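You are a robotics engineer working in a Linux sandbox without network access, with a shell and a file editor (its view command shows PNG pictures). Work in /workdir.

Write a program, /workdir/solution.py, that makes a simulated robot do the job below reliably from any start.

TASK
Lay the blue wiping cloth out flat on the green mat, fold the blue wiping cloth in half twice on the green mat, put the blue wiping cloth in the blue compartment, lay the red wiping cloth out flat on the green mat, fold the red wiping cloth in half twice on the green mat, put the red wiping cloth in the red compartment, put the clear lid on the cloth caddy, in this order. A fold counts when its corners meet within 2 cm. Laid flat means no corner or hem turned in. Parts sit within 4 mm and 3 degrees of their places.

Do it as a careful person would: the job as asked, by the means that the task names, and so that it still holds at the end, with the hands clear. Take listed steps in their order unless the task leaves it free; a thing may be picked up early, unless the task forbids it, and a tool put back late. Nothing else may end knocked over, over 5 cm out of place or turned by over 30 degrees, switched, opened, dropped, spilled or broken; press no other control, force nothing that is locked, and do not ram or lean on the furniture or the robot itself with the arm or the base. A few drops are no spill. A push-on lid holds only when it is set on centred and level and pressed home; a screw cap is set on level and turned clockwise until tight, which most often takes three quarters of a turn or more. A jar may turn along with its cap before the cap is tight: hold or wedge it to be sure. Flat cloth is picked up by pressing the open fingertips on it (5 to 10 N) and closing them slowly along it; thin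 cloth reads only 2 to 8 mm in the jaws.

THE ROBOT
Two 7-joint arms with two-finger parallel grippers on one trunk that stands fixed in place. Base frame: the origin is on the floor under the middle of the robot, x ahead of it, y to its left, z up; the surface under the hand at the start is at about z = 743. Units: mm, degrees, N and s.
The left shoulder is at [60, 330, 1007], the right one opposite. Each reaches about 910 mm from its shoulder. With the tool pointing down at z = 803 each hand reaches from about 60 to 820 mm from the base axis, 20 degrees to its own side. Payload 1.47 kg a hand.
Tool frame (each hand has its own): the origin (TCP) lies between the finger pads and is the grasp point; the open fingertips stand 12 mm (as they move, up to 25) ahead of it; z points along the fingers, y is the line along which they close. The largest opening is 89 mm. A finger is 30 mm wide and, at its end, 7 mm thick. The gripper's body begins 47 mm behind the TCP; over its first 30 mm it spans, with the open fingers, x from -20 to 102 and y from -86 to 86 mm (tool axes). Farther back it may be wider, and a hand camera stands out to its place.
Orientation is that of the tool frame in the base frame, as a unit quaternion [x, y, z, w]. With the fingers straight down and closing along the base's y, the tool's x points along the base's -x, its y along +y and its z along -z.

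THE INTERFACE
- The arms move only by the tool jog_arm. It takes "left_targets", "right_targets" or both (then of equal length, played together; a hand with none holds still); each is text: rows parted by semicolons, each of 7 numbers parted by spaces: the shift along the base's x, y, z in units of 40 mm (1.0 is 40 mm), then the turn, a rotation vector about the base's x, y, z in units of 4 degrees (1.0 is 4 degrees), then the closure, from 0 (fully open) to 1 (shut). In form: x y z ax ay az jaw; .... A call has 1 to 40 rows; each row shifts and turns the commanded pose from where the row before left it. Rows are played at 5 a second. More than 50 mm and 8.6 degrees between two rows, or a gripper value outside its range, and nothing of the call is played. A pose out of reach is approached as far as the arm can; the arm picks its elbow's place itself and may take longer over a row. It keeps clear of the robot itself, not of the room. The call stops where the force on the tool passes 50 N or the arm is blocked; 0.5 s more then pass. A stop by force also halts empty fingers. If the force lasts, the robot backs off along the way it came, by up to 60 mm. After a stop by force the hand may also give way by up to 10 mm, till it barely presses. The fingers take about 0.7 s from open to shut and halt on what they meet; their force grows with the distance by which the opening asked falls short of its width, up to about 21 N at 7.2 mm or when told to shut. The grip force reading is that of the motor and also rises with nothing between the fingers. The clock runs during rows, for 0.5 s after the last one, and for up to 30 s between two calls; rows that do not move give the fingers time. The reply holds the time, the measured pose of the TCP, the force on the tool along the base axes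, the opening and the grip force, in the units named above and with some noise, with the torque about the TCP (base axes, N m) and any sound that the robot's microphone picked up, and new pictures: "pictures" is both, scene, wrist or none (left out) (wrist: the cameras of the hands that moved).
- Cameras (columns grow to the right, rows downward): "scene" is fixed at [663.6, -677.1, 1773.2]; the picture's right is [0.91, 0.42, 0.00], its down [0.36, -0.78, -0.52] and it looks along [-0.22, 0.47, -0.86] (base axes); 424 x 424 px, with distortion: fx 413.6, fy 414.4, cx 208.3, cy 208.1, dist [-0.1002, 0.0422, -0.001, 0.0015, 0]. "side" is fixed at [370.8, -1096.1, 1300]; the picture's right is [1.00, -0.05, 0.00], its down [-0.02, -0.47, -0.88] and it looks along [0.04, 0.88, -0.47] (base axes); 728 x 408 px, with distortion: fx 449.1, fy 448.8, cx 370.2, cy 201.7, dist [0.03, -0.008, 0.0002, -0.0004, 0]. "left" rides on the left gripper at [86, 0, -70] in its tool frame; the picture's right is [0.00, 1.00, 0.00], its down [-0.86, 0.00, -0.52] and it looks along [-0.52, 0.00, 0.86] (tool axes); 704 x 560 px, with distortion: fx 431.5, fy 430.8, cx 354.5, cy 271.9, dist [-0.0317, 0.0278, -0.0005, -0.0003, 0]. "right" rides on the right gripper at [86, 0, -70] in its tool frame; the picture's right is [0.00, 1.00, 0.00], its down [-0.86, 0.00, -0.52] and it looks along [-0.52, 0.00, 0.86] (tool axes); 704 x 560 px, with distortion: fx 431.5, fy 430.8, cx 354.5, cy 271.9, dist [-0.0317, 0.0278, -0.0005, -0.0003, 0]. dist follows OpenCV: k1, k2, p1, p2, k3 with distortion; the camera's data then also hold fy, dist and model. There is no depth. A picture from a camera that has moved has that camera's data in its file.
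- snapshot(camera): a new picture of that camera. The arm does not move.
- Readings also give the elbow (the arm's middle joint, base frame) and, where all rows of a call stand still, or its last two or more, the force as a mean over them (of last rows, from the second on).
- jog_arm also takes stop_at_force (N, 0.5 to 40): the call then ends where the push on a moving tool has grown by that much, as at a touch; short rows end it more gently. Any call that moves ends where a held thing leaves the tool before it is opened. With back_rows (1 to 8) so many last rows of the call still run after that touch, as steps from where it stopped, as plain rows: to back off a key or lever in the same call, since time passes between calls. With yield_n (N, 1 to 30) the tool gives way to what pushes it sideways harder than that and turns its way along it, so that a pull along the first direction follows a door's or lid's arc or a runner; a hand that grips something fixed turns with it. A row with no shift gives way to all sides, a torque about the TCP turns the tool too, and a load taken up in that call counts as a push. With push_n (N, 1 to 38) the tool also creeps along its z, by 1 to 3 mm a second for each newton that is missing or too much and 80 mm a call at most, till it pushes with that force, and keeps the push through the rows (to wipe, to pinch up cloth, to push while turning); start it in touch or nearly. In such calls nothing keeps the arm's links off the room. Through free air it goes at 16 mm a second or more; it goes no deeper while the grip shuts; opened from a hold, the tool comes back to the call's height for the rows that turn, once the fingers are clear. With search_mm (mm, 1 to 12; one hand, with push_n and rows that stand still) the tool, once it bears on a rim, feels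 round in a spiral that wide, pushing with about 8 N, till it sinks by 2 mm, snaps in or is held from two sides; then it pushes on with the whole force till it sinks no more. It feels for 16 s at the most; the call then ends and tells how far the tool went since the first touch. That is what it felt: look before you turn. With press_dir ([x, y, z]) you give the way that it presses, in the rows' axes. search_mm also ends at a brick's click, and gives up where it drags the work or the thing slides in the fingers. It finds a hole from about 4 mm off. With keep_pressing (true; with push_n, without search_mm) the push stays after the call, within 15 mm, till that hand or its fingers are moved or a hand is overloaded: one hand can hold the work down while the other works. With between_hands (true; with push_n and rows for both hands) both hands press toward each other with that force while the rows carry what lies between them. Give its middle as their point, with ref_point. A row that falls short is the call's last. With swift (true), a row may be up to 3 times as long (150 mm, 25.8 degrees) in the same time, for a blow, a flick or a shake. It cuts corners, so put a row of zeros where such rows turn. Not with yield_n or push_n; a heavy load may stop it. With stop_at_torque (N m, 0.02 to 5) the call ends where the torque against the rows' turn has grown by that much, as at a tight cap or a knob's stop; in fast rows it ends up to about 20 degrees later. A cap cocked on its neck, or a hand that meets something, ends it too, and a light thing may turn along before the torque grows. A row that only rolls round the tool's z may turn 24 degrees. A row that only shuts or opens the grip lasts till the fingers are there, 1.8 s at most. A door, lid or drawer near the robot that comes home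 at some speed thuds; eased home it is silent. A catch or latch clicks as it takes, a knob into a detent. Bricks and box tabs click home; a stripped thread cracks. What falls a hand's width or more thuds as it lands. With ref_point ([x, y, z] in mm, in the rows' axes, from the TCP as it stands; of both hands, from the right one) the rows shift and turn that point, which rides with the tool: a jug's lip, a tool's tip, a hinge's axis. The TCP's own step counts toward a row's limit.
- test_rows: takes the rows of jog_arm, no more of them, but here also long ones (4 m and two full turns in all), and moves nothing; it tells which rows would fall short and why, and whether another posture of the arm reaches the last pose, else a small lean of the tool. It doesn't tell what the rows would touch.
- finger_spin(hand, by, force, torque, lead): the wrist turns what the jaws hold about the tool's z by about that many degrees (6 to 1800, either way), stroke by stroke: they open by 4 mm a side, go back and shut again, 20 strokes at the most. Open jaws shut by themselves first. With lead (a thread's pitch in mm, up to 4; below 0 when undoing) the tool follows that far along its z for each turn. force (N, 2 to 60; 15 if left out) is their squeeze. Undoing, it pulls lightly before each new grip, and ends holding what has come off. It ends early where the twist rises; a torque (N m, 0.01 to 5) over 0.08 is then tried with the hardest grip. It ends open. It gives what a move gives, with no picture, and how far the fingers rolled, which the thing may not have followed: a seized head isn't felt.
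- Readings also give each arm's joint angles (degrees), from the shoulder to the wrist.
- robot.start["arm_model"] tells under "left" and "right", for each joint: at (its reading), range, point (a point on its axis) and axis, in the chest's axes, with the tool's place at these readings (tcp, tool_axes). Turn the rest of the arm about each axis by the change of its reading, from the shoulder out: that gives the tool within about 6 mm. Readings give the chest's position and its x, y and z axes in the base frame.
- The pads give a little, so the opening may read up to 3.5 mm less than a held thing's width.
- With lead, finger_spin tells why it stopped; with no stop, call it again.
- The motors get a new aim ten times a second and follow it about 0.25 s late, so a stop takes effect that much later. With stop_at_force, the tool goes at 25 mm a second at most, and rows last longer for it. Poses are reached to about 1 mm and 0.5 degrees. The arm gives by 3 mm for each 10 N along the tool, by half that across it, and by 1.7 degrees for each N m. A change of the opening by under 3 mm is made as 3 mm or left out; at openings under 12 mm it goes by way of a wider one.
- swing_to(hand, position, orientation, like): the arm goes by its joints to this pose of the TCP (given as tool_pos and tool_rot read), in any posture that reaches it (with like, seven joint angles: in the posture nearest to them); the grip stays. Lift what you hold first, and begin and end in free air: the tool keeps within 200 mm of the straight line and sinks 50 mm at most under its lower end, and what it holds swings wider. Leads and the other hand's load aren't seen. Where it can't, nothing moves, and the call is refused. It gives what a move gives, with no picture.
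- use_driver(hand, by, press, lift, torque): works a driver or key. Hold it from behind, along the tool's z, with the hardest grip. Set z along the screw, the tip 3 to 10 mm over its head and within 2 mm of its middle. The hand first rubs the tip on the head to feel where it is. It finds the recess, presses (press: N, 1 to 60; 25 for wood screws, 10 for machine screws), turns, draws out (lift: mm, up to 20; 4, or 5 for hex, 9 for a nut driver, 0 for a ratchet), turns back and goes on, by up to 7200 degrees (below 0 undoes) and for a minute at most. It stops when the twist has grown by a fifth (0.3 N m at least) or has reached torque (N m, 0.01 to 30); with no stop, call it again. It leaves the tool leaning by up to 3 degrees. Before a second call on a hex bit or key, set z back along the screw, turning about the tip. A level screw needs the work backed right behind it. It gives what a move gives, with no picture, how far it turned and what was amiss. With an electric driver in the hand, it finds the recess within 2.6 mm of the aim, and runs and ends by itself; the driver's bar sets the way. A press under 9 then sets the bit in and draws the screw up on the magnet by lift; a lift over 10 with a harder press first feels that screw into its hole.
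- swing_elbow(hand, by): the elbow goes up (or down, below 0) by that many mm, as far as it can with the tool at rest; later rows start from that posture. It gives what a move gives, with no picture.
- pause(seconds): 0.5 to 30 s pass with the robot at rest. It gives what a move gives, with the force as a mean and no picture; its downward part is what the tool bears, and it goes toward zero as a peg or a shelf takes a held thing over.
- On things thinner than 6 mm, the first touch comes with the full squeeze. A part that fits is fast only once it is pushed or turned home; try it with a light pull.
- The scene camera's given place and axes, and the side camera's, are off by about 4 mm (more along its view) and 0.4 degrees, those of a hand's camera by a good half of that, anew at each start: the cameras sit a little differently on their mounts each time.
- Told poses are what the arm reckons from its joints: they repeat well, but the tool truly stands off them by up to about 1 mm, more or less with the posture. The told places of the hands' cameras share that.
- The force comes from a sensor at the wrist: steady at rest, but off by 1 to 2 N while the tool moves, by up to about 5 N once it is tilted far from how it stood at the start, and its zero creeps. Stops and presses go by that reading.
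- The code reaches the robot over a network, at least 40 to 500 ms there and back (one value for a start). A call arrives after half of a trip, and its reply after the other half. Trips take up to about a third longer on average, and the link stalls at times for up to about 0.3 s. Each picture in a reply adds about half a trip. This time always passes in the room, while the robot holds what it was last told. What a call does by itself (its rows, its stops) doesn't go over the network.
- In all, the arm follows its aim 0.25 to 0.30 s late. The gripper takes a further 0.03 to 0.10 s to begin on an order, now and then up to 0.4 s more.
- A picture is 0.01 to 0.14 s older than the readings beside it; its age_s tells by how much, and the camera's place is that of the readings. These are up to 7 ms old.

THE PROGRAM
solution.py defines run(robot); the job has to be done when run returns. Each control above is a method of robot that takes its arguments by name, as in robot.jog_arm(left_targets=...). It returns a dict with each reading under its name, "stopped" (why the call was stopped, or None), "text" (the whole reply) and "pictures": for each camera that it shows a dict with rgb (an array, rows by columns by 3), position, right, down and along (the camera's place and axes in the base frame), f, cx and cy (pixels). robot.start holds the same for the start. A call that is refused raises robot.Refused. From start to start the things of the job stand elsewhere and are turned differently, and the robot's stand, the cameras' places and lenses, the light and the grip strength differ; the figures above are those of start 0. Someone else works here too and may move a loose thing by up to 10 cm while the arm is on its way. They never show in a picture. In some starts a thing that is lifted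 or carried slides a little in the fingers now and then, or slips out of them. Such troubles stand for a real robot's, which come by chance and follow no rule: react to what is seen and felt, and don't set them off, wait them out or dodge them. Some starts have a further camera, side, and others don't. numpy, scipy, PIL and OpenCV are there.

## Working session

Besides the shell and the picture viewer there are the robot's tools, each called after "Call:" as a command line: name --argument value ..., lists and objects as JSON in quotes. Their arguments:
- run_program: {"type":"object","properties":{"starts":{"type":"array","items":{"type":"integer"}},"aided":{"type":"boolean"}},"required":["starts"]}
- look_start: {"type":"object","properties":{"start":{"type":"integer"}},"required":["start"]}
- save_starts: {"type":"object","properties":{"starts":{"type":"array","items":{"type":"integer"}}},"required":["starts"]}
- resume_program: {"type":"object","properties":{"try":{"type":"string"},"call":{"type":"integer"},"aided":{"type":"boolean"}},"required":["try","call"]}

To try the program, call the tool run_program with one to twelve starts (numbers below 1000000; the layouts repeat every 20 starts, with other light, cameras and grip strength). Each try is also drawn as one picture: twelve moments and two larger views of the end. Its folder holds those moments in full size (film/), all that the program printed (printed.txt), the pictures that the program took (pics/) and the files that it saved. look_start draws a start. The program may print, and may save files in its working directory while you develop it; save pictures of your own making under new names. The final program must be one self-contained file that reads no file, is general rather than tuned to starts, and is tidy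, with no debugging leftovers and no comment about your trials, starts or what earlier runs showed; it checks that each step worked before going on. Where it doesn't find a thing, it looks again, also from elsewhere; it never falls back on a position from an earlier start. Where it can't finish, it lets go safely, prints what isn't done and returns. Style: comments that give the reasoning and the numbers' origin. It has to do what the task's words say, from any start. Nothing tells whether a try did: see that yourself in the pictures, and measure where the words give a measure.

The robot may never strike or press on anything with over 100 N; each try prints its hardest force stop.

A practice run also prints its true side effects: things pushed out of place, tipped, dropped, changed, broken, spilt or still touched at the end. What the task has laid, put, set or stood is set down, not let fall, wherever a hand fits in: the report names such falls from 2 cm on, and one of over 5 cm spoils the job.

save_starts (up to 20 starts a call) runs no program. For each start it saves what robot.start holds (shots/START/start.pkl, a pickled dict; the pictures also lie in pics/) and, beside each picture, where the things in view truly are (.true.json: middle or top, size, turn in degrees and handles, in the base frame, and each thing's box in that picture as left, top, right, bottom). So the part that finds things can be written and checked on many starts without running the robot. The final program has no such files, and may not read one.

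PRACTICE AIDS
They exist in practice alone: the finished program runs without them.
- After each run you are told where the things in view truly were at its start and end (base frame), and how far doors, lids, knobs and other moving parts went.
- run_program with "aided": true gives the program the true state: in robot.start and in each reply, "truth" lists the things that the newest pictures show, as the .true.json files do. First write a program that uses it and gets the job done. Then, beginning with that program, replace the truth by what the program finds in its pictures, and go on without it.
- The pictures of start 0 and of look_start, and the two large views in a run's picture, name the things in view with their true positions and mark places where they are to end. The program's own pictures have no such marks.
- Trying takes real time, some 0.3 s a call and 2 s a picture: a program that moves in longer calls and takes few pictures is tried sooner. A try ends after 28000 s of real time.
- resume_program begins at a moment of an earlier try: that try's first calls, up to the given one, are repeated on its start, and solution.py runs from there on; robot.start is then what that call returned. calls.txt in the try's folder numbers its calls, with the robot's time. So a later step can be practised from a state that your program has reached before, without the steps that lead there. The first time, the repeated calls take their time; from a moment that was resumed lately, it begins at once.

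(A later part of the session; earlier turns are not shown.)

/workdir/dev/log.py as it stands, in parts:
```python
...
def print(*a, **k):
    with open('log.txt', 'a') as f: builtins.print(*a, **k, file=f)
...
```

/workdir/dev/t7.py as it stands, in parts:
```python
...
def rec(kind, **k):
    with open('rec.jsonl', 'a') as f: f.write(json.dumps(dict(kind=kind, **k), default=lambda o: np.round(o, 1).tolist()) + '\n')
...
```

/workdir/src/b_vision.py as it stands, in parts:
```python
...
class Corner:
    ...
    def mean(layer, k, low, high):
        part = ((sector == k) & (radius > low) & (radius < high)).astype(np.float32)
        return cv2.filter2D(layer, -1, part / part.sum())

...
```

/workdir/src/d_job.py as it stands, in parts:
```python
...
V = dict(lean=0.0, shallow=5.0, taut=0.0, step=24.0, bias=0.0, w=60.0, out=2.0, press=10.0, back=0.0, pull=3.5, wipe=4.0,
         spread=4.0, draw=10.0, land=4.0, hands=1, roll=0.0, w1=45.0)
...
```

```bash
cd /workdir && for d in runs/027_start*; do echo == $d; grep -E "^(mat|H |R1|R2|RR|R3|UNWIND|SHORT|LATE|real|.*Trouble:|.*FLAT|.*Error)" $d/log.txt | cut -c1-190 | sed 's/{.name.*}) //' ; done 2>&1 | grep -v "^mat" | head -230
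```

```text
== runs/027_start0
H spread=6 draw=10 0.84
H spread=6 draw=10 0.97
166s FLAT [ 9.6 10.7] 341,167,1 306,-99,5 573,-103,1 576,160,14 0.97
R1 lean=0 shallow=5 taut=0 step=24 back=0 bias=-5 w1=45 land=12 [[-35, 5, -7], [-32, -3, -1]] sides [153, 282, 153, 283] cut 8 dent 6 area 0.550 at [464, 37] +2
H spread=6 draw=0 0.46
UNWIND right [-90, 30, 146, 135, -41, 48, 48] [40, -38, -32, 138, -19, 76, -161] 5.1 s [380, -330, 985, 0, 0, 0, 89] None
<run_path>.Trouble: the hands would touch each other
UNWIND right [-101, 27, 154, 136, -34, 44, 42] [40, -38, -31, 138, -19, 76, -161] 5.8 s [380, -330, 986, 0, 0, 0, 89] None
H spread=3 draw=20 0.56
H spread=6 draw=20 0.58
<run_path>.Trouble: the left hand holds no cloth
UNWIND right [-101, 27, 154, 135, -34, 44, 43] [40, -38, -32, 138, -19, 76, -161] 5.5 s [379, -330, 985, 0, 0, 0, 89] None
H spread=3 draw=10 0.97
H spread=3 draw=10 0.95
UNWIND right [-102, 27, 155, 136, -34, 44, 43] [40, -38, -31, 138, -19, 76, -161] 4.9 s [380, -330, 985, 0, 0, 0, 89] None
662s FLAT [12.   8.6] 564,-109,3 565,165,1 303,164,1 301,-101,8 0.96
LATE
real 2511
== runs/027_start1
<run_path>.Trouble: the left hand holds no cloth
<run_path>.Trouble: the left hand holds no cloth
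UNWIND right [-108, 18, 154, 130, -25, 39, 31] [41, -38, -32, 138, -20, 77, -160] 5.1 s [380, -330, 985, 0, 0, 0, 89] None
H spread=0 draw=10 0.96
H spread=3 draw=20 0.86
H spread=3 draw=10 0.94
UNWIND right [-106, 19, 152, 130, -27, 39, 32] [41, -38, -32, 138, -20, 76, -161] 5.1 s [380, -330, 985, 0, 0, 0, 89] None
H spread=3 draw=10 0.87
H spread=6 draw=0 0.95
H spread=6 draw=10 0.83
H spread=3 draw=10 0.96
    cloth = job.lay_flat(c); say(arms, 'FLAT', (cloth.square().mean(0) - own(arms)[:, :2].mean(0)).round(1))
<run_path>.Trouble: the blue cloth does not come flat
H spread=3 draw=0 0.93
H spread=6 draw=0 0.83
H spread=0 draw=10 0.94
LATE
real 2501
== runs/027_start10
H spread=0 draw=10 0.93
115s FLAT [13.2  6.7] 334,189,1 314,-86,1 557,-104,1 596,164,1 0.93
R1 lean=0 shallow=3 taut=3 step=24 back=0 bias=2.5 w1=36 land=4 [[44, -1, 0], [44, -2, 0]] sides [154, 281, 151, 275] cut 4 dent 3 area 0.542 at [460, 40] +1
UNWIND right [-103, 25, 155, 134, -32, 43, 41] [41, -38, -32, 138, -20, 76, -160] 5.5 s [380, -330, 985, 0, 0, 0, 89] None
H spread=3 draw=20 0.8
H spread=3 draw=0 0.94
272s FLAT [11.2  7.5] 294,175,5 298,-98,1 549,-100,1 548,174,1 0.94
UNWIND right [-101, 28, 155, 136, -34, 44, 43] [41, -38, -32, 138, -20, 76, -161] 5.5 s [380, -330, 985, 0, 0, 0, 89] None
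R1 lean=0 shallow=3 taut=0 step=24 back=0 bias=-2.5 w1=36 land=12 [[-41, 1, -3], [-38, 3, -3]] sides [154, 281, 150, 277] cut 5 dent 4 area 0.541 at [458, 41] +1
H spread=0 draw=20 0.81
H spread=6 draw=0 0.94
422s FLAT [14.4  8.2] 290,148,6 324,-123,1 569,-100,3 548,172,1 0.94
UNWIND right [-102, 28, 156, 136, -33, 44, 43] [41, -38, -32, 138, -20, 77, -160] 5.6 s [380, -330, 985, 0, 0, 0, 89] None
R1 lean=35 shallow=5 taut=0 step=24 back=0 bias=-5 w1=36 land=4 [[37, -1, -3], [-36, 3, -3]] sides [153, 279, 145, 279] cut 3 dent 3 area 0.532 at [454, 40] +3
H spread=6 draw=0 0.45
H spread=3 draw=10 0.46
UNWIND right [-97, 28, 152, 136, -37, 45, 46] [41, -38, -32, 138, -20, 77, -160] 6.1 s [379, -329, 985, 0, 0, 0, 89] None
<run_path>.Trouble: the left hand holds no cloth
LATE
real 2510
== runs/027_start11
UNWIND right [-101, 28, 154, 136, -35, 44, 44] [17, -32, -14, 138, -7, 73, -173] 5.8 s [380, -330, 985, 0, 0, 0, 89] None
H spread=6 draw=0 0.92
UNWIND right [-102, 27, 156, 136, -34, 44, 43] [17, -32, -14, 138, -8, 73, -172] 5.9 s [380, -330, 985, 0, 0, 0, 89] None
H spread=3 draw=0 0.92
H spread=6 draw=10 0.92
UNWIND right [-101, 27, 155, 136, -34, 45, 43] [17, -32, -13, 138, -7, 73, -173] 5.7 s [380, -330, 985, 0, 0, 0, 89] None
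H spread=6 draw=10 0.93
    cloth = job.lay_flat(c); say(arms, 'FLAT', (cloth.square().mean(0) - own(arms)[:, :2].mean(0)).round(1))
<run_path>.Trouble: the blue cloth does not come flat
H spread=6 draw=0 0.91
UNWIND right [-102, 27, 156, 136, -34, 44, 44] [16, -32, -13, 138, -7, 73, -173] 6.2 s [380, -330, 985, 0, 0, 0, 89] None
H spread=6 draw=0 0.92
H spread=6 draw=10 0.92
UNWIND right [-102, 27, 156, 136, -34, 44, 43] [16, -32, -13, 138, -8, 73, -173] 5.8 s [380, -330, 986, 0, 0, 0, 89] None
H spread=6 draw=0 0.93
H spread=0 draw=20 0.91
UNWIND right [-101, 27, 155, 135, -34, 45, 43] [17, -32, -14, 138, -8, 73, -173] 5.8 s [381, -331, 985, 0, 0, 0, 89] None
LATE
real 2505
== runs/027_start12
SHORT {'right': ([318, 197, 998, -150, 31, 0, 89], [326, 110, 994, -145, 31, 0, 89], [38, -14, 25, 133, -16, 33, 40])} [[184, 162, 1219], [29, -326, 1303]]
H spread=0 draw=0 0.87
H spread=6 draw=0 0.95
187s FLAT [12.8 14.1] 322,261,7 322,-7,7 585,-9,1 586,262,8 0.95
R1 lean=35 shallow=5 taut=0 step=24 back=0 bias=2.5 w1=36 land=4 [[30, -2, -6], [32, -1, -4]] sides [153, 282, 150, 279] cut 7 dent 5 area 0.542 at [458, 141] +1
<run_path>.Trouble: the hands would touch each other
UNWIND right [-91, 9, 150, 121, -28, 42, 45] [33, -36, -26, 138, -16, 75, -165] 5.3 s [380, -331, 985, 0, 0, 0, 89] None
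<run_path>.Trouble: the hands would touch each other
UNWIND right [-91, 24, 156, 139, -41, 43, 60] [33, -36, -27, 138, -15, 75, -165] 5.6 s [379, -331, 986, 0, 0, 0, 89] None
H spread=3 draw=0 0.89
LATE
real 2502
== runs/027_start13
UNWIND right [-100, 28, 154, 136, -35, 45, 44] [40, -38, -32, 138, -19, 76, -161] 6.0 s [379, -330, 986, 0, 0, 0, 89] None
H spread=3 draw=10 0.95
126s FLAT [12.3  3. ] 298,-113,3 298,161,1 552,166,3 555,-103,1 0.95
R1 lean=35 shallow=3 taut=3 step=24 back=0 bias=-5 w1=36 land=4 [[1, 5, -2], [2, -5, -1]] sides [139, 282, 138, 284] cut 6 dent 4 area 0.501 at [458, 38] +1
R2 hands=1 lean=0 shallow=5 w=60 press=10 taut=2 bias=8 land=4 45 [[-14, -9, -1], [-1, -15, 3], [-1, -2, 1], [16, 25, -4]] sides [143, 157, 145, 166] cut 17 dent 14 area 0.296 at [459, 20] -
RR w=50 out=6 press=12 roll=7 lean=0 shallow=4 land=6 51 [[3, -2, -4], [-10, -21, 4], [-7, -1, 4], [13, 24, -4]] sides [138, 156, 142, 169] cut 17 dent 13 area 0.289 at [462, 22] -3
R3 w=50 out=6 press=12 roll=7 46 [[0, 2, -4], [-4, -20, 4], [-5, -4, 5], [9, 23, -4]] [352, -256]
UNWIND left [26, -28, -39, 145, -20, 59, -88] [58, -46, -43, 136, -30, 82, -150] 4.0 s [380, 329, 985, 0, 0, 0, 40] None
UNWIND right [-5, -86, 0, 177, 19, 64, -40] [40, -37, -32, 138, -19, 76, -162] 3.4 s [380, -330, 985, 0, 0, 0, 89] None
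H spread=6 draw=20 0.99
342s FLAT [10.   3.9] 298,165,1 312,-104,15 567,-103,1 563,171,1 0.99
R1 lean=20 shallow=3 taut=0 step=24 back=0 bias=2.5 w1=36 land=12 [[-32, -4, -5], [24, 0, -14]] sides [156, 287, 155, 281] cut 10 dent 8 area 0.562 at [454, 39] +0
H spread=3 draw=20 0.98
396s FLAT [8.3 3.1] 312,171,1 296,-97,16 550,-128,1 582,144,1 0.98
R1 lean=0 shallow=3 taut=3 step=24 back=0 bias=2.5 w1=45 land=4 [[-32, 2, -3], [31, -5, -9]] sides [158, 286, 153, 283] cut 10 dent 8 area 0.563 at [453, 39] +2
H spread=3 draw=10 0.47
H spread=0 draw=20 0.84
H spread=3 draw=10 0.98
568s FLAT [12.5  4.4] 313,170,1 311,-105,9 575,-105,1 581,170,1 0.98
R1 lean=20 shallow=5 taut=0 step=24 back=0 bias=-5 w1=45 land=12 [[-40, -3, -7], [32, 5, -4]] sides [157, 288, 155, 284] cut 7 dent 5 area 0.569 at [453, 38] +0
H spread=0 draw=0 0.5
H spread=6 draw=0 0.51
LATE
real 2517
== runs/027_start14
UNWIND right [-104, 37, 155, 142, -36, 47, 41] [42, -38, -32, 138, -20, 77, -160] 6.1 s [380, -330, 986, 0, 0, 0, 89] None
H spread=0 draw=0 0.69
H spread=6 draw=10 0.96
145s FLAT [1.3 1.4] 315,144,1 324,-123,13 591,-129,2 586,141,2 0.96
UNWIND right [-107, 36, 158, 143, -34, 46, 40] [41, -38, -32, 137, -20, 77, -160] 5.4 s [380, -330, 985, 0, 0, 0, 89] None
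R1 lean=35 shallow=5 taut=0 step=24 back=0 bias=0 w1=36 land=12 [[7, -1, -2], [-5, -9, -13]] sides [141, 279, 140, 278] cut 3 dent 3 area 0.501 at [452, -5] +1
R2 hands=2 lean=25 shallow=3 w=60 press=10 taut=2 bias=8 land=10 28 [[-2, -10, 6], [-1, 4, -4], [-1, 16, -2], [4, -10, 1]] sides [145, 150, 138, 154] cut 5 dent 4 area 0.274 at [449, -35] +1
RR w=64 out=8 press=12 roll=6 lean=25 shallow=4 land=6 40 [[2, -22, 7], [0, 14, -5], [-14, 13, -5], [14, -6, 2]] sides [140, 158, 140, 156] cut 11 dent 8 area 0.280 at [439, -39] +14
RR w=64 out=8 press=12 roll=6 lean=25 shallow=4 land=6 58 [[-3, -30, 6], [1, 27, -4], [-12, 19, -3], [13, -16, 2]] sides [142, 163, 145, 162] cut 7 dent 5 area 0.296 at [436, -52] -1
R3 w=75 out=2 press=12 roll=0 82 [[-5, -39, 5], [12, 41, -3], [-19, 16, -3], [11, -17, 2]] [346, -310]
UNWIND left [22, -28, -28, 148, -15, 58, -175] [50, -42, -38, 137, -25, 79, -156] 2.6 s [381, 330, 985, 0, 0, 0, 40] None
UNWIND right [-32, -80, 3, 174, 31, 73, -67] [41, -38, -33, 138, -20, 76, -161] 2.6 s [380, -330, 985, 0, 0, 0, 89] None
UNWIND right [-104, 37, 155, 142, -36, 47, 41] [41, -38, -32, 138, -20, 76, -161] 5.3 s [380, -330, 985, 0, 0, 0, 89] None
H spread=3 draw=20 0.97
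388s FLAT [4.4 3. ] 302,126,2 299,-142,1 566,-141,1 566,126,3 0.97
UNWIND right [-96, 39, 149, 141, -42, 51, 46] [41, -38, -33, 138, -20, 77, -161] 5.3 s [380, -330, 985, 0, 0, 0, 89] None
R1 lean=35 shallow=5 taut=0 step=24 back=0 bias=0 w1=36 land=4 [[0, 2, -2], [6, -1, -1]] sides [140, 283, 144, 277] cut 7 dent 5 area 0.506 at [449, -7] -1
R2 hands=1 lean=0 shallow=3 w=60 press=10 taut=2 bias=4 land=10 31 [[-7, -7, 4], [2, -3, -2], [11, 17, -2], [-7, -6, 2]] sides [147, 141, 142, 156] cut 14 dent 12 area 0.273 at [449, -44] -3
RR w=64 out=8 press=12 roll=6 lean=0 shallow=4 land=6 25 [[-3, -8, 5], [3, 1, -4], [3, 14, -4], [-3, -6, 3]] sides [147, 139, 137, 154] cut 8 dent 6 area 0.265 at [452, -54] -3
RR w=60 out=2 press=12 roll=0 lean=25 shallow=4 land=6 19 [[4, -4, 6], [0, 0, -4], [-6, 9, -4], [2, -4, 4]] sides [150, 137, 141, 145] cut 7 dent 6 area 0.262 at [452, -55] +3
R3 w=75 out=2 press=12 roll=0 33 [[-8, 18, 2], [4, -10, -1], [-14, -3, -1], [18, -4, 0]] [527, -310]
UNWIND left [99, 59, -120, 145, 49, 80, -140] [50, -42, -38, 137, -25, 79, -156] 4.2 s [380, 331, 986, 0, 0, 0, 40] None
UNWIND right [-35, -29, 25, 149, 49, 43, -74] [42, -38, -33, 138, -20, 77, -160] 2.6 s [381, -330, 986, 0, 0, 0, 89] None
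real 2045
== runs/027_start16
H spread=3 draw=20 0.93
H spread=6 draw=10 0.81
H spread=3 draw=10 0.94
H spread=3 draw=10 0.88
H spread=0 draw=10 0.93
H spread=3 draw=20 0.86
H spread=0 draw=20 0.92
    cloth = job.lay_flat(c); say(arms, 'FLAT', (cloth.square().mean(0) - own(arms)[:, :2].mean(0)).round(1))
<run_path>.Trouble: the blue cloth does not come flat
H spread=6 draw=10 0.76
H spread=3 draw=10 0.94
H spread=3 draw=10 0.89
765s FLAT [19.   4.5] 391,206,1 382,-34,1 612,-81,1 628,194,1 0.89
R1 lean=35 shallow=5 taut=0 step=24 back=0 bias=2.5 w1=36 land=4 [[-74, -1, -3], [-64, 9, -1]] sides [166, 282, 166, 275] cut 8 dent 6 area 0.587 at [459, 86] +0
LATE
real 2505
== runs/027_start3
UNWIND left [-106, -36, 150, 103, 25, 47, 60] [42, -38, -33, 138, -20, 77, -160] 7.3 s [380, 330, 985, 0, 0, 0, 0] None
UNWIND right [-114, 14, 146, 149, -12, 44, 132] [64, -50, -46, 136, -34, 85, -146] 7.9 s [380, -330, 986, 0, 0, 0, 40] None
UNWIND right [-132, -16, 146, 120, 12, 48, 97] [64, -50, -46, 136, -34, 85, -146] 7.2 s [380, -330, 986, 0, 0, 0, 40] None
H spread=3 draw=10 0.82
UNWIND right [-106, 46, 154, 146, -38, 50, 38] [64, -50, -46, 136, -34, 85, -146] 6.0 s [380, -330, 986, 0, 0, 0, 89] None
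H spread=6 draw=0 0.9
UNWIND left [-102, 8, 146, 144, -7, 43, -41] [42, -38, -33, 138, -20, 77, -160] 5.8 s [380, 330, 986, 0, 0, 0, 44] None
475s FLAT [4.2 1.9] 321,79,1 582,60,1 580,-205,1 321,-182,1 0.9
R1 lean=20 shallow=5 taut=0 step=24 back=0 bias=-5 w1=45 land=12 [[0, 23, -3], [-11, 22, -2]] sides [146, 287, 134, 290] cut 15 dent 12 area 0.510 at [447, -50] -1
H spread=3 draw=0 0.48
H spread=3 draw=0 0.47
UNWIND right [-99, 48, 149, 146, -44, 54, 43] [64, -50, -46, 136, -34, 85, -146] 5.6 s [380, -330, 985, 0, 0, 0, 89] None
LATE
real 2507
== runs/027_start4
SHORT {'right': ([735, 174, 1038, 0, 31, 0, 89], [673, 143, 1037, 6, -11, -28, 89], [29, 57, 9, 26, 14, 76, -157]), 'left': ([613, 554, 900, 0, 0, 0, 40], [582, 537, 899, 0, 0, 0, 40], [102,
SHORT {'right': ([735, 174, 1038, 0, 31, 0, 89], [721, 166, 1038, 1, -20, -35, 89], [26, 56, 16, 34, 9, 57, -159]), 'left': ([613, 554, 900, 0, 0, 0, 40], [607, 551, 900, 0, 0, 0, 40], [109,
UNWIND right [26, 56, 16, 35, 9, 57, -159] [34, -35, -27, 138, -16, 75, -165] 3.0 s [379, -330, 985, 0, 0, 0, 89] None
UNWIND left [109, -47, -109, 89, -45, 77, -176] [55, -44, -41, 137, -28, 81, -152] 3.3 s [381, 330, 985, 0, 0, 0, 40] None
SHORT {'right': ([735, 174, 1038, 0, 31, 0, 89], [697, 121, 1032, 4, -13, -26, 89], [32, 58, -12, 24, 29, 77, -160]), 'left': ([613, 554, 900, 0, 0, 0, 40], [596, 538, 906, 0, 0, 0, 40], [10
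== runs/027_start5
UNWIND right [-117, 29, 172, 137, -35, 58, 71] [-82, 85, 132, 131, -56, 117, -120] 6.2 s [380, -330, 986, 0, 0, 0, 89] None
UNWIND right [-113, 55, 168, 160, -32, 50, 43] [-82, 86, 132, 131, -56, 117, -120] 5.7 s [380, -330, 985, 0, 0, 0, 89] None
H spread=6 draw=0 0.97
141s FLAT [ 0.8 -1.6] 570,84,1 304,88,1 304,-187,1 571,-186,1 0.97
R1 lean=0 shallow=3 taut=0 step=24 back=0 bias=2.5 w1=36 land=12 [[-11, 2, 0], [13, -1, 0]] sides [138, 279, 144, 283] cut 4 dent 3 area 0.506 at [443, -50] +2
R2 hands=1 lean=25 shallow=5 w=60 press=10 taut=2 bias=0 land=10 53 [[-12, -10, 0], [-15, 0, 0], [-8, -6, -1], [34, 16, 0]] sides [154, 142, 150, 151] cut 12 dent 9 area 0.284 at [446, -93] 
R3 w=64 out=8 press=12 roll=6 111 [[10, -7, 34], [-31, -20, -22], [-38, -6, -24], [59, 34, 12]] [343, -361]
UNWIND left [-11, -27, 11, 150, 6, 57, -93] [44, -39, -34, 137, -21, 77, -160] 4.2 s [381, 331, 986, 0, 0, 0, 40] None
UNWIND right [-40, -69, -3, 170, 28, 71, -80] [-82, 86, 132, 131, -56, 117, -120] 5.0 s [380, -330, 986, 0, 0, 0, 89] None
UNWIND right [-104, 41, 165, 152, -37, 47, 54] [-82, 86, 132, 131, -56, 117, -120] 5.1 s [380, -330, 986, 0, 0, 0, 89] None
H spread=3 draw=10 0.97
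UNWIND right [-114, 44, 160, 148, -32, 47, 34] [-84, 84, 131, 132, -55, 114, -122] 4.7 s [380, -330, 985, 0, 0, 0, 89] None
359s FLAT [2.5 3.5] 577,-188,3 307,-164,1 337,111,4 593,66,1 0.97
R1 lean=20 shallow=5 taut=3 step=24 back=0 bias=0 w1=36 land=12 [[13, -13, -6], [-4, -1, 0]] sides [143, 284, 144, 283] cut 5 dent 4 area 0.522 at [444, -52] +0
H spread=6 draw=10 0.98
H spread=3 draw=20 0.97
475s FLAT [-0.3  2.2] 512,-226,2 265,-180,1 300,92,2 560,37,1 0.97
R1 lean=35 shallow=3 taut=0 step=24 back=0 bias=2.5 w1=36 land=12 [[8, -7, -7], [-6, 2, 0]] sides [145, 287, 144, 285] cut 5 dent 4 area 0.527 at [446, -48] +0
R2 hands=1 lean=25 shallow=5 w=45 press=10 taut=2 bias=8 land=4 137 [[40, -18, -6], [-60, -18, -2], [-40, -14, 4], [60, 50, 5]] sides [179, 184, 164, 178] cut 33 dent 21 area 0.333 at [454, 
UNWIND right [-124, 70, 168, 166, -25, 56, 28] [-86, 80, 130, 132, -54, 112, -124] 4.0 s [380, -330, 985, 0, 0, 0, 89] None
UNWIND right [-106, 46, 154, 146, -38, 52, 38] [-81, 86, 132, 131, -56, 117, -120] 4.7 s [380, -331, 986, 0, 0, 0, 89] None
UNWIND right [-123, 70, 168, 166, -26, 56, 29] [-86, 81, 131, 132, -54, 112, -123] 4.0 s [380, -330, 986, 0, 0, 0, 89] None
UNWIND right [-106, 46, 154, 147, -38, 51, 38] [-82, 86, 132, 131, -56, 117, -120] 4.7 s [380, -331, 985, 0, 0, 0, 89] None
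UNWIND right [-117, 60, 169, 162, -28, 52, 37] [-84, 83, 131, 132, -55, 114, -122] 4.2 s [380, -331, 985, 0, 0, 0, 89] None
UNWIND right [-103, 47, 152, 146, -40, 53, 41] [-82, 86, 132, 132, -56, 116, -121] 4.8 s [380, -331, 986, 0, 0, 0, 89] None
<run_path>.Trouble: the left hand holds no cloth
<run_path>.Trouble: the left hand holds no cloth
LATE
real 2511
== runs/027_start7
UNWIND right [-102, 28, 156, 137, -34, 44, 44] [40, -38, -31, 138, -19, 76, -161] 6.9 s [380, -330, 985, 0, 0, 0, 89] None
H spread=3 draw=10 0.97
125s FLAT [ 8.  -0.7] 358,217,1 304,-53,1 564,-107,1 609,164,1 0.97
R1 lean=35 shallow=5 taut=0 step=24 back=0 bias=-5 w1=36 land=4 [[14, 0, 0], [0, -1, -2]] sides [142, 280, 137, 278] cut 6 dent 4 area 0.496 at [456, 40] -0
R2 hands=1 lean=25 shallow=3 w=45 press=10 taut=2 bias=4 land=10 128 [[-50, -20, -2], [-40, -11, 0], [38, -27, -2], [52, 58, 4]] sides [134, 171, 148, 177] cut 22 dent 25 area 0.287 at [457,
UNWIND right [-101, 26, 155, 135, -34, 44, 43] [40, -38, -31, 138, -19, 76, -161] 5.6 s [379, -329, 985, 0, 0, 0, 89] None
UNWIND right [-100, 28, 154, 136, -35, 45, 44] [40, -38, -32, 138, -19, 76, -161] 6.1 s [380, -329, 985, 0, 0, 0, 89] None
UNWIND right [-102, 28, 156, 136, -34, 44, 43] [40, -38, -32, 138, -19, 76, -161] 5.2 s [380, -330, 985, 0, 0, 0, 89] None
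H spread=6 draw=0 0.5
UNWIND right [-100, 28, 155, 137, -35, 45, 44] [40, -38, -32, 138, -19, 76, -161] 5.2 s [380, -330, 985, 0, 0, 0, 89] None
H spread=6 draw=20 0.93
490s FLAT [6.1 4.9] 313,190,1 328,-74,1 583,-86,1 584,182,1 0.93
R1 lean=20 shallow=3 taut=0 step=24 back=0 bias=-5 w1=36 land=4 [[6, -8, -1], [-12, -27, -1]] sides [139, 277, 135, 284] cut 4 dent 5 area 0.489 at [453, 38] +1
H spread=6 draw=0 0.95
569s FLAT [ 4.  -0.7] 317,181,1 320,-73,2 556,-118,1 582,153,2 0.93
R1 lean=35 shallow=5 taut=3 step=24 back=0 bias=0 w1=45 land=4 [[4, -20, 0], [18, -36, 0]] sides [143, 283, 133, 282] cut 19 dent 13 area 0.494 at [460, 33] +4
H spread=6 draw=10 0.47
LATE
real 2502
```

```bash
cd /workdir && for d in runs/027_start*; do echo -n "$d "; grep -E "^mat" $d/log.txt | sed -e 's/.size.*}) *//' | cut -c1-400; done; python3 dev/show.py 6 300 runs/027_start{0,10,14,16}/k_0{1,2,3}.pkl
```

```text
runs/027_start0 mat [454.2  44.9] {'name': 'green mat', 'top': [439.0, 45.0, 743.0], 'size': [350.0, 380.0], 'yaw': -90.0} {'left': array([-0.69932786, -1.56046008]), 'right': array([ 2.697, 13.261])}
runs/027_start1 mat [510.5  44.2] {'name': 'green mat', 'top': [489.0, 45.0, 743.0], 'size': [350.0, 380.0], 'yaw': -90.0} {'left': array([ 0.36587334, 22.01976697]), 'right': array([-2.14094943, 21.50165114])}
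runs/027_start10 mat [450.8  46.2] {'name': 'green mat', 'top': [439.0, 45.0, 743.0], 'size': [350.0, 380.0], 'yaw': -90.0} {'left': array([-0.36750283, -6.60705073]), 'right': array([ 1.22772095, 13.75767288])}
runs/027_start11 mat [450.5  45.2] {'name': 'green mat', 'top': [439.0, 45.0, 743.0], 'size': [350.0, 380.0], 'yaw': -90.0} {'left': array([-0.76941972, -4.52516282]), 'right': array([-0.75239474, 12.04986831])}
runs/027_start12 mat [459.  149.7] {'name': 'green mat', 'top': [439.0, 145.0, 743.0], 'size': [350.0, 380.0], 'yaw': -90.0} {'left': array([ -6.17750774, -22.02465126]), 'right': array([ 6.23034785, 20.51455014])}
runs/027_start13 mat [450.   43.5] {'name': 'green mat', 'top': [439.0, 45.0, 743.0], 'size': [350.0, 380.0], 'yaw': -90.0} {'left': array([ 3.8138943 , -2.13102404]), 'right': array([-1.00105763, 10.49986948])}
runs/027_start14 mat [442.5  -6. ] {'name': 'green mat', 'top': [439.0, -5.0, 743.0], 'size': [350.0, 380.0], 'yaw': -90.0} {'left': array([1.53854277, 6.09864922]), 'right': array([ 1.00140257, -0.44688167])}
runs/027_start16 mat [512.7  94.3] {'name': 'green mat', 'top': [489.0, 95.0, 743.0], 'size': [350.0, 380.0], 'yaw': -90.0} {'left': array([ 0.53208626, 17.20557661]), 'right': array([ 3.282384  , 20.99304429])}
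runs/027_start3 mat [441.7 -54.1] {'name': 'green mat', 'top': [439.0, -55.0, 743.0], 'size': [350.0, 380.0], 'yaw': -90.0} {'left': array([-3.94379788, 15.53114457]), 'right': array([-5.05821407, -0.36326494])}
runs/027_start4 runs/027_start5 mat [439.  -55.8] {'name': 'green mat', 'top': [439.0, -55.0, 743.0], 'size': [350.0, 380.0], 'yaw': -90.0} {'left': array([-1.41325, 15.1724 ]), 'right': array([0.7497 , 0.50045])}
runs/027_start7 mat [446.3  43.2] {'name': 'green mat', 'top': [439.0, 45.0, 743.0], 'size': [350.0, 380.0], 'yaw': -90.0} {'left': array([-0.51752057, -1.81067199]), 'right': array([-0.32220316,  7.81766779])}
```

View /workdir/t.png

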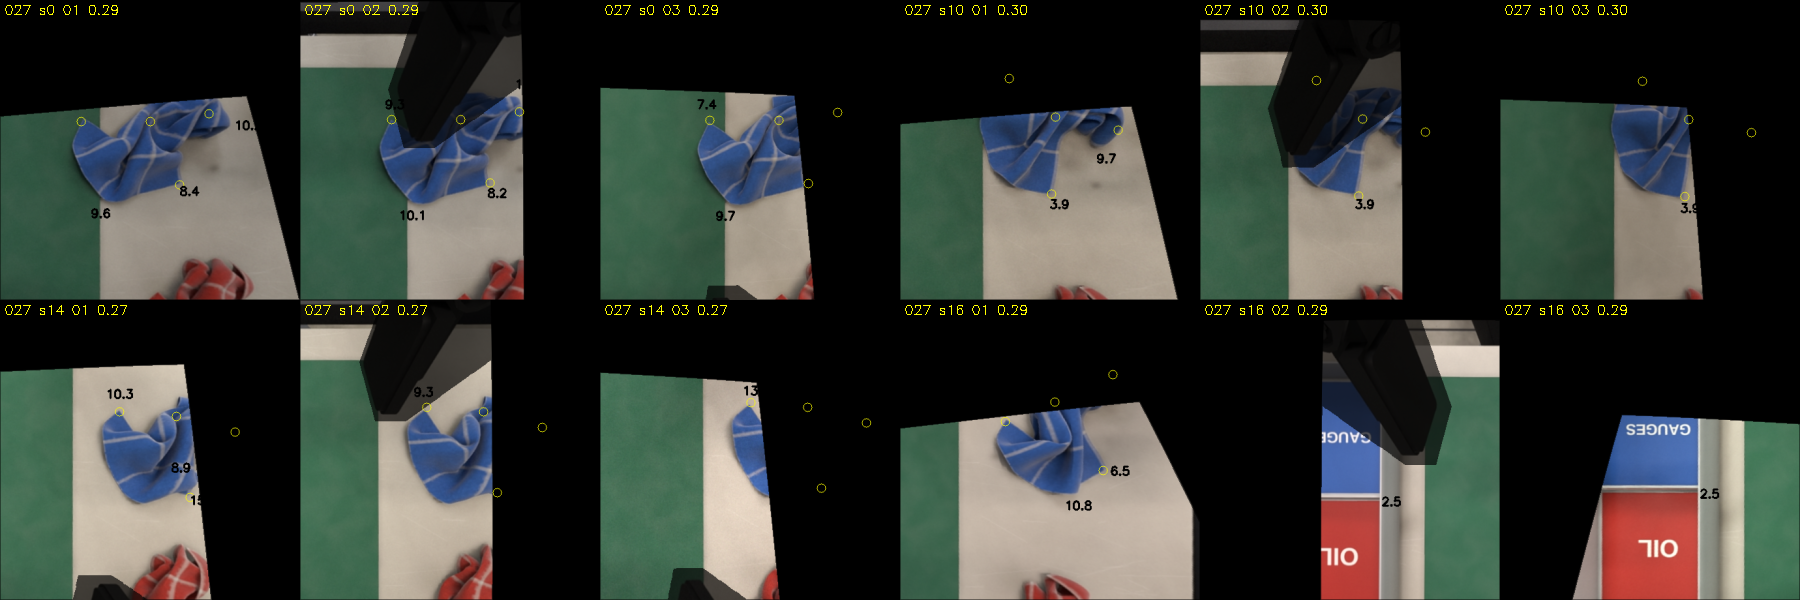

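```bash
cd /workdir && cat > dev/r1.py <<'EOF'
import sys,glob,json,numpy as np
np.set_printoptions(linewidth=200,suppress=True)
def unit(v): return v/np.linalg.norm(v)
rows=[]
for f in sorted(sum([glob.glob('/workdir/runs/%s_*/rec.jsonl'%r) for r in sys.argv[1:]],[])):
    for l in open(f):
        r=json.loads(l)
        if r['kind']!='f1': continue
        k0=np.array(r['before']['k']); c=k0.mean(0)
        names=[('F' if p[0]>c[0] else 'N')+('L' if p[1]>c[1] else 'R') for p in k0]
        o=[names.index(n) for n in ('NL','FL','NR','FR')]
        K={s:np.array(r[s]['k'])[o] for s in ('before','hang','ramp','laid','after')}
        k=K['before']; V=r['V']
        print(f.split('/')[-2][4:], 'k%d'%r['pic0'], ' '.join('%s=%g'%(n,V[n]) for n in ('lean','shallow','taut','bias','w1','land')), 'open',r['before']['open'], 'F',r['F'])
        for i,h in ((0,'left'),(2,'right')):
            p=np.array(r['pinch'][h][0]); e=unit((k[i+1]-k[i])[:2]); off=(p-(k[i]+k[i+1])[:2]/2)@e
            t={s:np.array(r[s]['tips'][h]) for s in ('hang','ramp','laid')}
            d=lambda s,j:np.round(K[s][i+j]-t[s][:3]).astype(int).tolist()
            print('   %s side %.0f off %+.1f w%.1f | hang z%d N%s F%s | ramp N%s F%s | laid N%s F%s | after F-N %s'%(h[0],np.linalg.norm((k[i+1]-k[i])[:2]),off,t['hang'][3],t['hang'][2]-743,d('hang',0),d('hang',1),d('ramp',0),d('ramp',1),d('laid',0),d('laid',1),np.round(K['after'][i+1]-K['after'][i]).astype(int).tolist()))
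EOF
python3 dev/r1.py 027
```

```text
start0 k11 lean=0 shallow=5 taut=0 bias=-5 w1=45 land=12 open 0.97 F [[10.1, 0.3], [5.2, 1.2]]
   l side 235 off -3.9 w2.8 | hang z144 N[2, 1, -133] F[3, -1, -107] | ramp N[-124, 2, -26] F[-89, -3, -20] | laid N[-124, 3, -10] F[-89, -2, -3] | after F-N [35, -5, 7]
   r side 267 off +9.8 w2.8 | hang z147 N[-10, -32, -125] F[-1, -28, -101] | ramp N[-113, -35, -25] F[-82, -31, -27] | laid N[-115, -33, -8] F[-83, -30, -7] | after F-N [32, 3, 1]
start10 k9 lean=0 shallow=3 taut=3 bias=2.5 w1=36 land=4 open 0.93 F [[6.4, 1.3], [6.7, 1.2]]
   l side 263 off +15.5 w2.8 | hang z152 N[-14, 15, -137] F[-5, 11, -108] | ramp N[-129, 13, -30] F[-89, 10, -30] | laid N[-128, 14, -5] F[-85, 13, -5] | after F-N [44, -1, 0]
   r side 244 off +22.7 w2.4 | hang z152 N[9, -24, -135] F[-1, -30, -106] | ramp N[-129, -27, -29] F[-84, -31, -29] | laid N[-129, -27, -4] F[-84, -31, -4] | after F-N [44, -2, 0]
start10 k15 lean=0 shallow=3 taut=0 bias=-2.5 w1=36 land=12 open 0.94 F [[6.6, 1.5], [6.0, 1.7]]
   l side 254 off +15.5 w2.4 | hang z151 N[-11, 15, -139] F[-5, 13, -105] | ramp N[-130, 14, -26] F[-89, 12, -22] | laid N[-131, 14, -7] F[-90, 13, -5] | after F-N [41, -1, 3]
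   r side 251 off +12.2 w2.4 | hang z151 N[7, -26, -131] F[-2, -32, -107] | ramp N[-125, -29, -30] F[-87, -33, -28] | laid N[-125, -29, -12] F[-87, -33, -10] | after F-N [38, -3, 3]
start10 k21 lean=35 shallow=5 taut=0 bias=-5 w1=36 land=4 open 0.94 F [[8.0, 1.5], [6.2, 1.7]]
   l side 259 off +11.0 w2.8 | hang z149 N[-11, 16, -134] F[-11, 13, -108] | ramp N[-133, 14, -26] F[-96, 12, -26] | laid N[-137, 11, -3] F[-101, 9, -6] | after F-N [37, -1, -3]
   r side 246 off +13.0 w2.4 | hang z151 N[8, -26, -121] F[-5, -33, -107] | ramp N[-126, -30, -29] F[-91, -33, -27] | laid N[-122, -34, -9] F[-86, -37, -6] | after F-N [36, -3, 3]
start12 k12 lean=35 shallow=5 taut=0 bias=2.5 w1=36 land=4 open 0.95 F [[7.3, 1.5], [5.2, 0.8]]
   l side 264 off +15.0 w2.4 | hang z149 N[-7, 7, -130] F[6, 4, -111] | ramp N[-130, 6, -21] F[-98, 4, -27] | laid N[-129, 6, -1] F[-99, 4, -7] | after F-N [30, -2, -6]
   r side 263 off +15.3 w1.9 | hang z151 N[-17, -34, -129] F[-9, -36, -106] | ramp N[-127, -35, -23] F[-94, -36, -28] | laid N[-127, -35, -5] F[-95, -36, -9] | after F-N [32, -1, -4]
start13 k9 lean=35 shallow=3 taut=3 bias=-5 w1=36 land=4 open 0.95 F [[8.7, 1.9], [4.6, 1.4]]
   l side 254 off +10.0 w2.4 | hang z150 N[-14, 14, -118] F[-9, 18, -122] | ramp N[-117, 12, -22] F[-116, 17, -24] | laid N[-120, 11, -3] F[-119, 16, -5] | after F-N [1, 5, -2]
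   r side 257 off +5.8 w2.4 | hang z151 N[-8, -29, -117] F[-9, -23, -119] | ramp N[-111, -29, -23] F[-112, -25, -22] | laid N[-114, -28, -3] F[-116, -23, -3] | after F-N [-2, 5, 1]
start13 k21 lean=20 shallow=3 taut=0 bias=2.5 w1=36 land=12 open 0.99 F [[9.1, 1.4], [6.2, 1.4]]
   l side 265 off +15.9 w2.4 | hang z148 N[-17, 12, -135] F[-17, 15, -104] | ramp N[-131, 11, -26] F[-98, 15, -21] | laid N[-132, 11, -12] F[-99, 15, -7] | after F-N [32, 4, 5]
   r side 255 off +6.9 w2.4 | hang z151 N[-26, -23, -120] F[-10, -23, -106] | ramp N[-119, -23, -15] F[-95, -23, -29] | laid N[-119, -23, -1] F[-95, -23, -15] | after F-N [24, 0, -14]
start13 k24 lean=0 shallow=3 taut=3 bias=2.5 w1=45 land=4 open 0.98 F [[7.3, 0.8], [6.3, 0.5]]
   l side 271 off +11.5 w2.4 | hang z143 N[-16, 10, -138] F[-12, 11, -108] | ramp N[-126, 12, -26] F[-95, 10, -23] | laid N[-130, 11, -2] F[-100, 9, 1] | after F-N [32, -2, 3]
   r side 256 off +4.6 w2.4 | hang z146 N[-21, -20, -124] F[-4, -23, -106] | ramp N[-114, -18, -16] F[-89, -21, -26] | laid N[-115, -20, 11] F[-81, -26, 1] | after F-N [31, -5, -9]
start13 k31 lean=20 shallow=5 taut=0 bias=-5 w1=45 land=12 open 0.98 F [[7.9, 0.8], [6.4, 0.5]]
   l side 268 off +5.1 w2.4 | hang z145 N[-2, 18, -136] F[-5, 17, -106] | ramp N[-132, 15, -28] F[-92, 18, -20] | laid N[-133, 15, -13] F[-93, 18, -6] | after F-N [40, 3, 7]
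   r side 264 off +5.4 w2.4 | hang z146 N[-9, -27, -134] F[-6, -24, -107] | ramp N[-127, -28, -21] F[-95, -23, -25] | laid N[-127, -28, -7] F[-95, -23, -11] | after F-N [32, 5, -4]
start14 k11 lean=35 shallow=5 taut=0 bias=0 w1=36 land=12 open 0.96 F [[7.0, 1.4], [6.5, 1.6]]
   l side 271 off +3.8 w2.9 | hang z149 N[-13, 21, -121] F[-7, 17, -125] | ramp N[-120, 21, -25] F[-113, 20, -27] | laid N[-120, 21, -13] F[-113, 20, -15] | after F-N [7, -1, -2]
   r side 267 off +0.7 w2.3 | hang z151 N[-30, -16, -112] F[2, -27, -123] | ramp N[-110, -17, -16] F[-116, -26, -29] | laid N[-110, -17, -3] F[-115, -26, -16] | after F-N [-5, -9, -13]
start14 k24 lean=35 shallow=5 taut=0 bias=0 w1=36 land=4 open 0.97 F [[6.4, 1.5], [5.0, 1.6]]
   l side 264 off +3.9 w2.9 | hang z150 N[-13, 17, -117] F[2, 17, -121] | ramp N[-111, 16, -24] F[-111, 18, -26] | laid N[-116, 16, -5] F[-116, 18, -7] | after F-N [0, 2, -2]
   r side 267 off +4.9 w2.9 | hang z151 N[-5, -22, -118] F[-4, -24, -121] | ramp N[-117, -23, -24] F[-112, -24, -25] | laid N[-121, -22, -5] F[-116, -23, -5] | after F-N [6, -1, -1]
start16 k31 lean=35 shallow=5 taut=0 bias=2.5 w1=36 land=4 open 0.89 F [[7.1, 1.7], [4.4, 1.4]]
   l side 237 off +13.8 w2.9 | hang z150 N[12, 10, -134] F[-3, 8, -93] | ramp N[-141, 10, -28] F[-69, 9, -18] | laid N[-142, 10, -8] F[-70, 9, 0] | after F-N [74, 1, 3]
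   r side 235 off +7.5 w2.3 | hang z150 N[13, -14, -127] F[-2, -36, -93] | ramp N[-140, -27, -29] F[-75, -36, -29] | laid N[-140, -26, -9] F[-75, -35, -9] | after F-N [64, -9, 1]
start3 k28 lean=20 shallow=5 taut=0 bias=-5 w1=45 land=12 open 0.9 F [[5.2, 0.3], [6.4, 0.8]]
   l side 262 off -2.0 w2.7 | hang z146 N[-12, 30, -115] F[-2, 6, -123] | ramp N[-111, 31, -29] F[-112, 7, -26] | laid N[-112, 31, -14] F[-112, 7, -11] | after F-N [0, -23, 3]
   r side 260 off +0.8 w3.2 | hang z147 N[-27, -14, -112] F[20, -36, -113] | ramp N[-111, -16, -26] F[-100, -38, -25] | laid N[-111, -16, -12] F[-100, -38, -10] | after F-N [11, -22, 2]
start5 k9 lean=0 shallow=3 taut=0 bias=2.5 w1=36 land=12 open 0.97 F [[7.7, 1.7], [4.7, 1.7]]
   l side 266 off +3.8 w2.9 | hang z149 N[-3, 25, -123] F[-1, 22, -123] | ramp N[-119, 25, -27] F[-108, 23, -27] | laid N[-120, 26, -11] F[-109, 24, -11] | after F-N [11, -2, 0]
   r side 267 off +6.7 w2.5 | hang z151 N[-15, -21, -125] F[-6, -20, -121] | ramp N[-117, -23, -30] F[-103, -23, -30] | laid N[-117, -22, -12] F[-104, -23, -12] | after F-N [13, -1, 0]
start5 k20 lean=20 shallow=5 taut=3 bias=0 w1=36 land=12 open 0.97 F [[5.4, 1.8], [5.4, 1.5]]
   l side 260 off +8.8 w2.5 | hang z150 N[-20, 20, -121] F[-15, 4, -114] | ramp N[-116, 18, -15] F[-104, 5, -21] | laid N[-117, 17, -1] F[-104, 4, -7] | after F-N [13, -13, -6]
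   r side 271 off +0.6 w2.5 | hang z150 N[-12, -21, -120] F[8, -20, -125] | ramp N[-117, -22, -29] F[-113, -21, -29] | laid N[-117, -22, -15] F[-113, -21, -15] | after F-N [4, 1, 0]
start5 k25 lean=35 shallow=3 taut=0 bias=2.5 w1=36 land=12 open 0.97 F [[4.6, 1.8], [7.0, 1.5]]
   l side 266 off +3.6 w2.9 | hang z152 N[-16, 22, -118] F[-14, 8, -117] | ramp N[-113, 16, -13] F[-105, 8, -20] | laid N[-113, 16, -1] F[-105, 8, -8] | after F-N [8, -7, -7]
   r side 251 off -5.7 w2.9 | hang z150 N[-9, -17, -117] F[3, -17, -123] | ramp N[-115, -17, -28] F[-109, -20, -28] | laid N[-115, -16, -16] F[-109, -19, -16] | after F-N [6, -2, 0]
start7 k9 lean=35 shallow=5 taut=0 bias=-5 w1=36 land=4 open 0.97 F [[6.2, 2.0], [4.9, 1.2]]
   l side 257 off +8.3 w2.6 | hang z151 N[-20, 21, -120] F[-3, 19, -125] | ramp N[-120, 19, -29] F[-106, 19, -29] | laid N[-118, 23, -9] F[-103, 23, -9] | after F-N [14, 0, 0]
   r side 266 off +2.5 w2.3 | hang z152 N[1, -21, -114] F[-5, -26, -123] | ramp N[-114, -23, -28] F[-114, -24, -30] | laid N[-116, -20, -8] F[-116, -21, -10] | after F-N [0, -1, -2]
start7 k29 lean=20 shallow=3 taut=0 bias=-5 w1=36 land=4 open 0.93 F [[7.6, 1.9], [6.2, 1.5]]
   l side 271 off +1.8 w2.6 | hang z148 N[-11, 24, -121] F[14, 14, -123] | ramp N[-119, 23, -25] F[-113, 16, -27] | laid N[-121, 23, -3] F[-115, 15, -4] | after F-N [6, -8, -1]
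   r side 255 off +5.0 w2.6 | hang z151 N[5, -12, -111] F[10, -34, -123] | ramp N[-98, -10, -29] F[-110, -37, -30] | laid N[-102, -8, -6] F[-114, -35, -7] | after F-N [-12, -27, -1]
start7 k33 lean=35 shallow=5 taut=3 bias=0 w1=45 land=4 open 0.93 F [[6.8, 1.0], [7.0, 0.5]]
   l side 266 off +5.8 w2.3 | hang z146 N[-8, 27, -117] F[2, 11, -124] | ramp N[-117, 24, -28] F[-114, 5, -28] | laid N[-120, 19, -9] F[-116, -2, -9] | after F-N [4, -20, 0]
   r side 240 off -9.1 w2.3 | hang z146 N[-3, -4, -98] F[-7, -35, -104] | ramp N[-94, -7, -28] F[-78, -40, -28] | laid N[-92, -9, -10] F[-76, -43, -10] | after F-N [18, -36, 0]
```

```bash
cd /workdir && R=190 PLAIN=1 python3 dev/show.py 4 450 runs/027_start3/k_2{8,9}.pkl runs/027_start7/k_{29,30,33,34}.pkl runs/027_start14/k_2{4,5}.pkl
```

```text
(no output)
```

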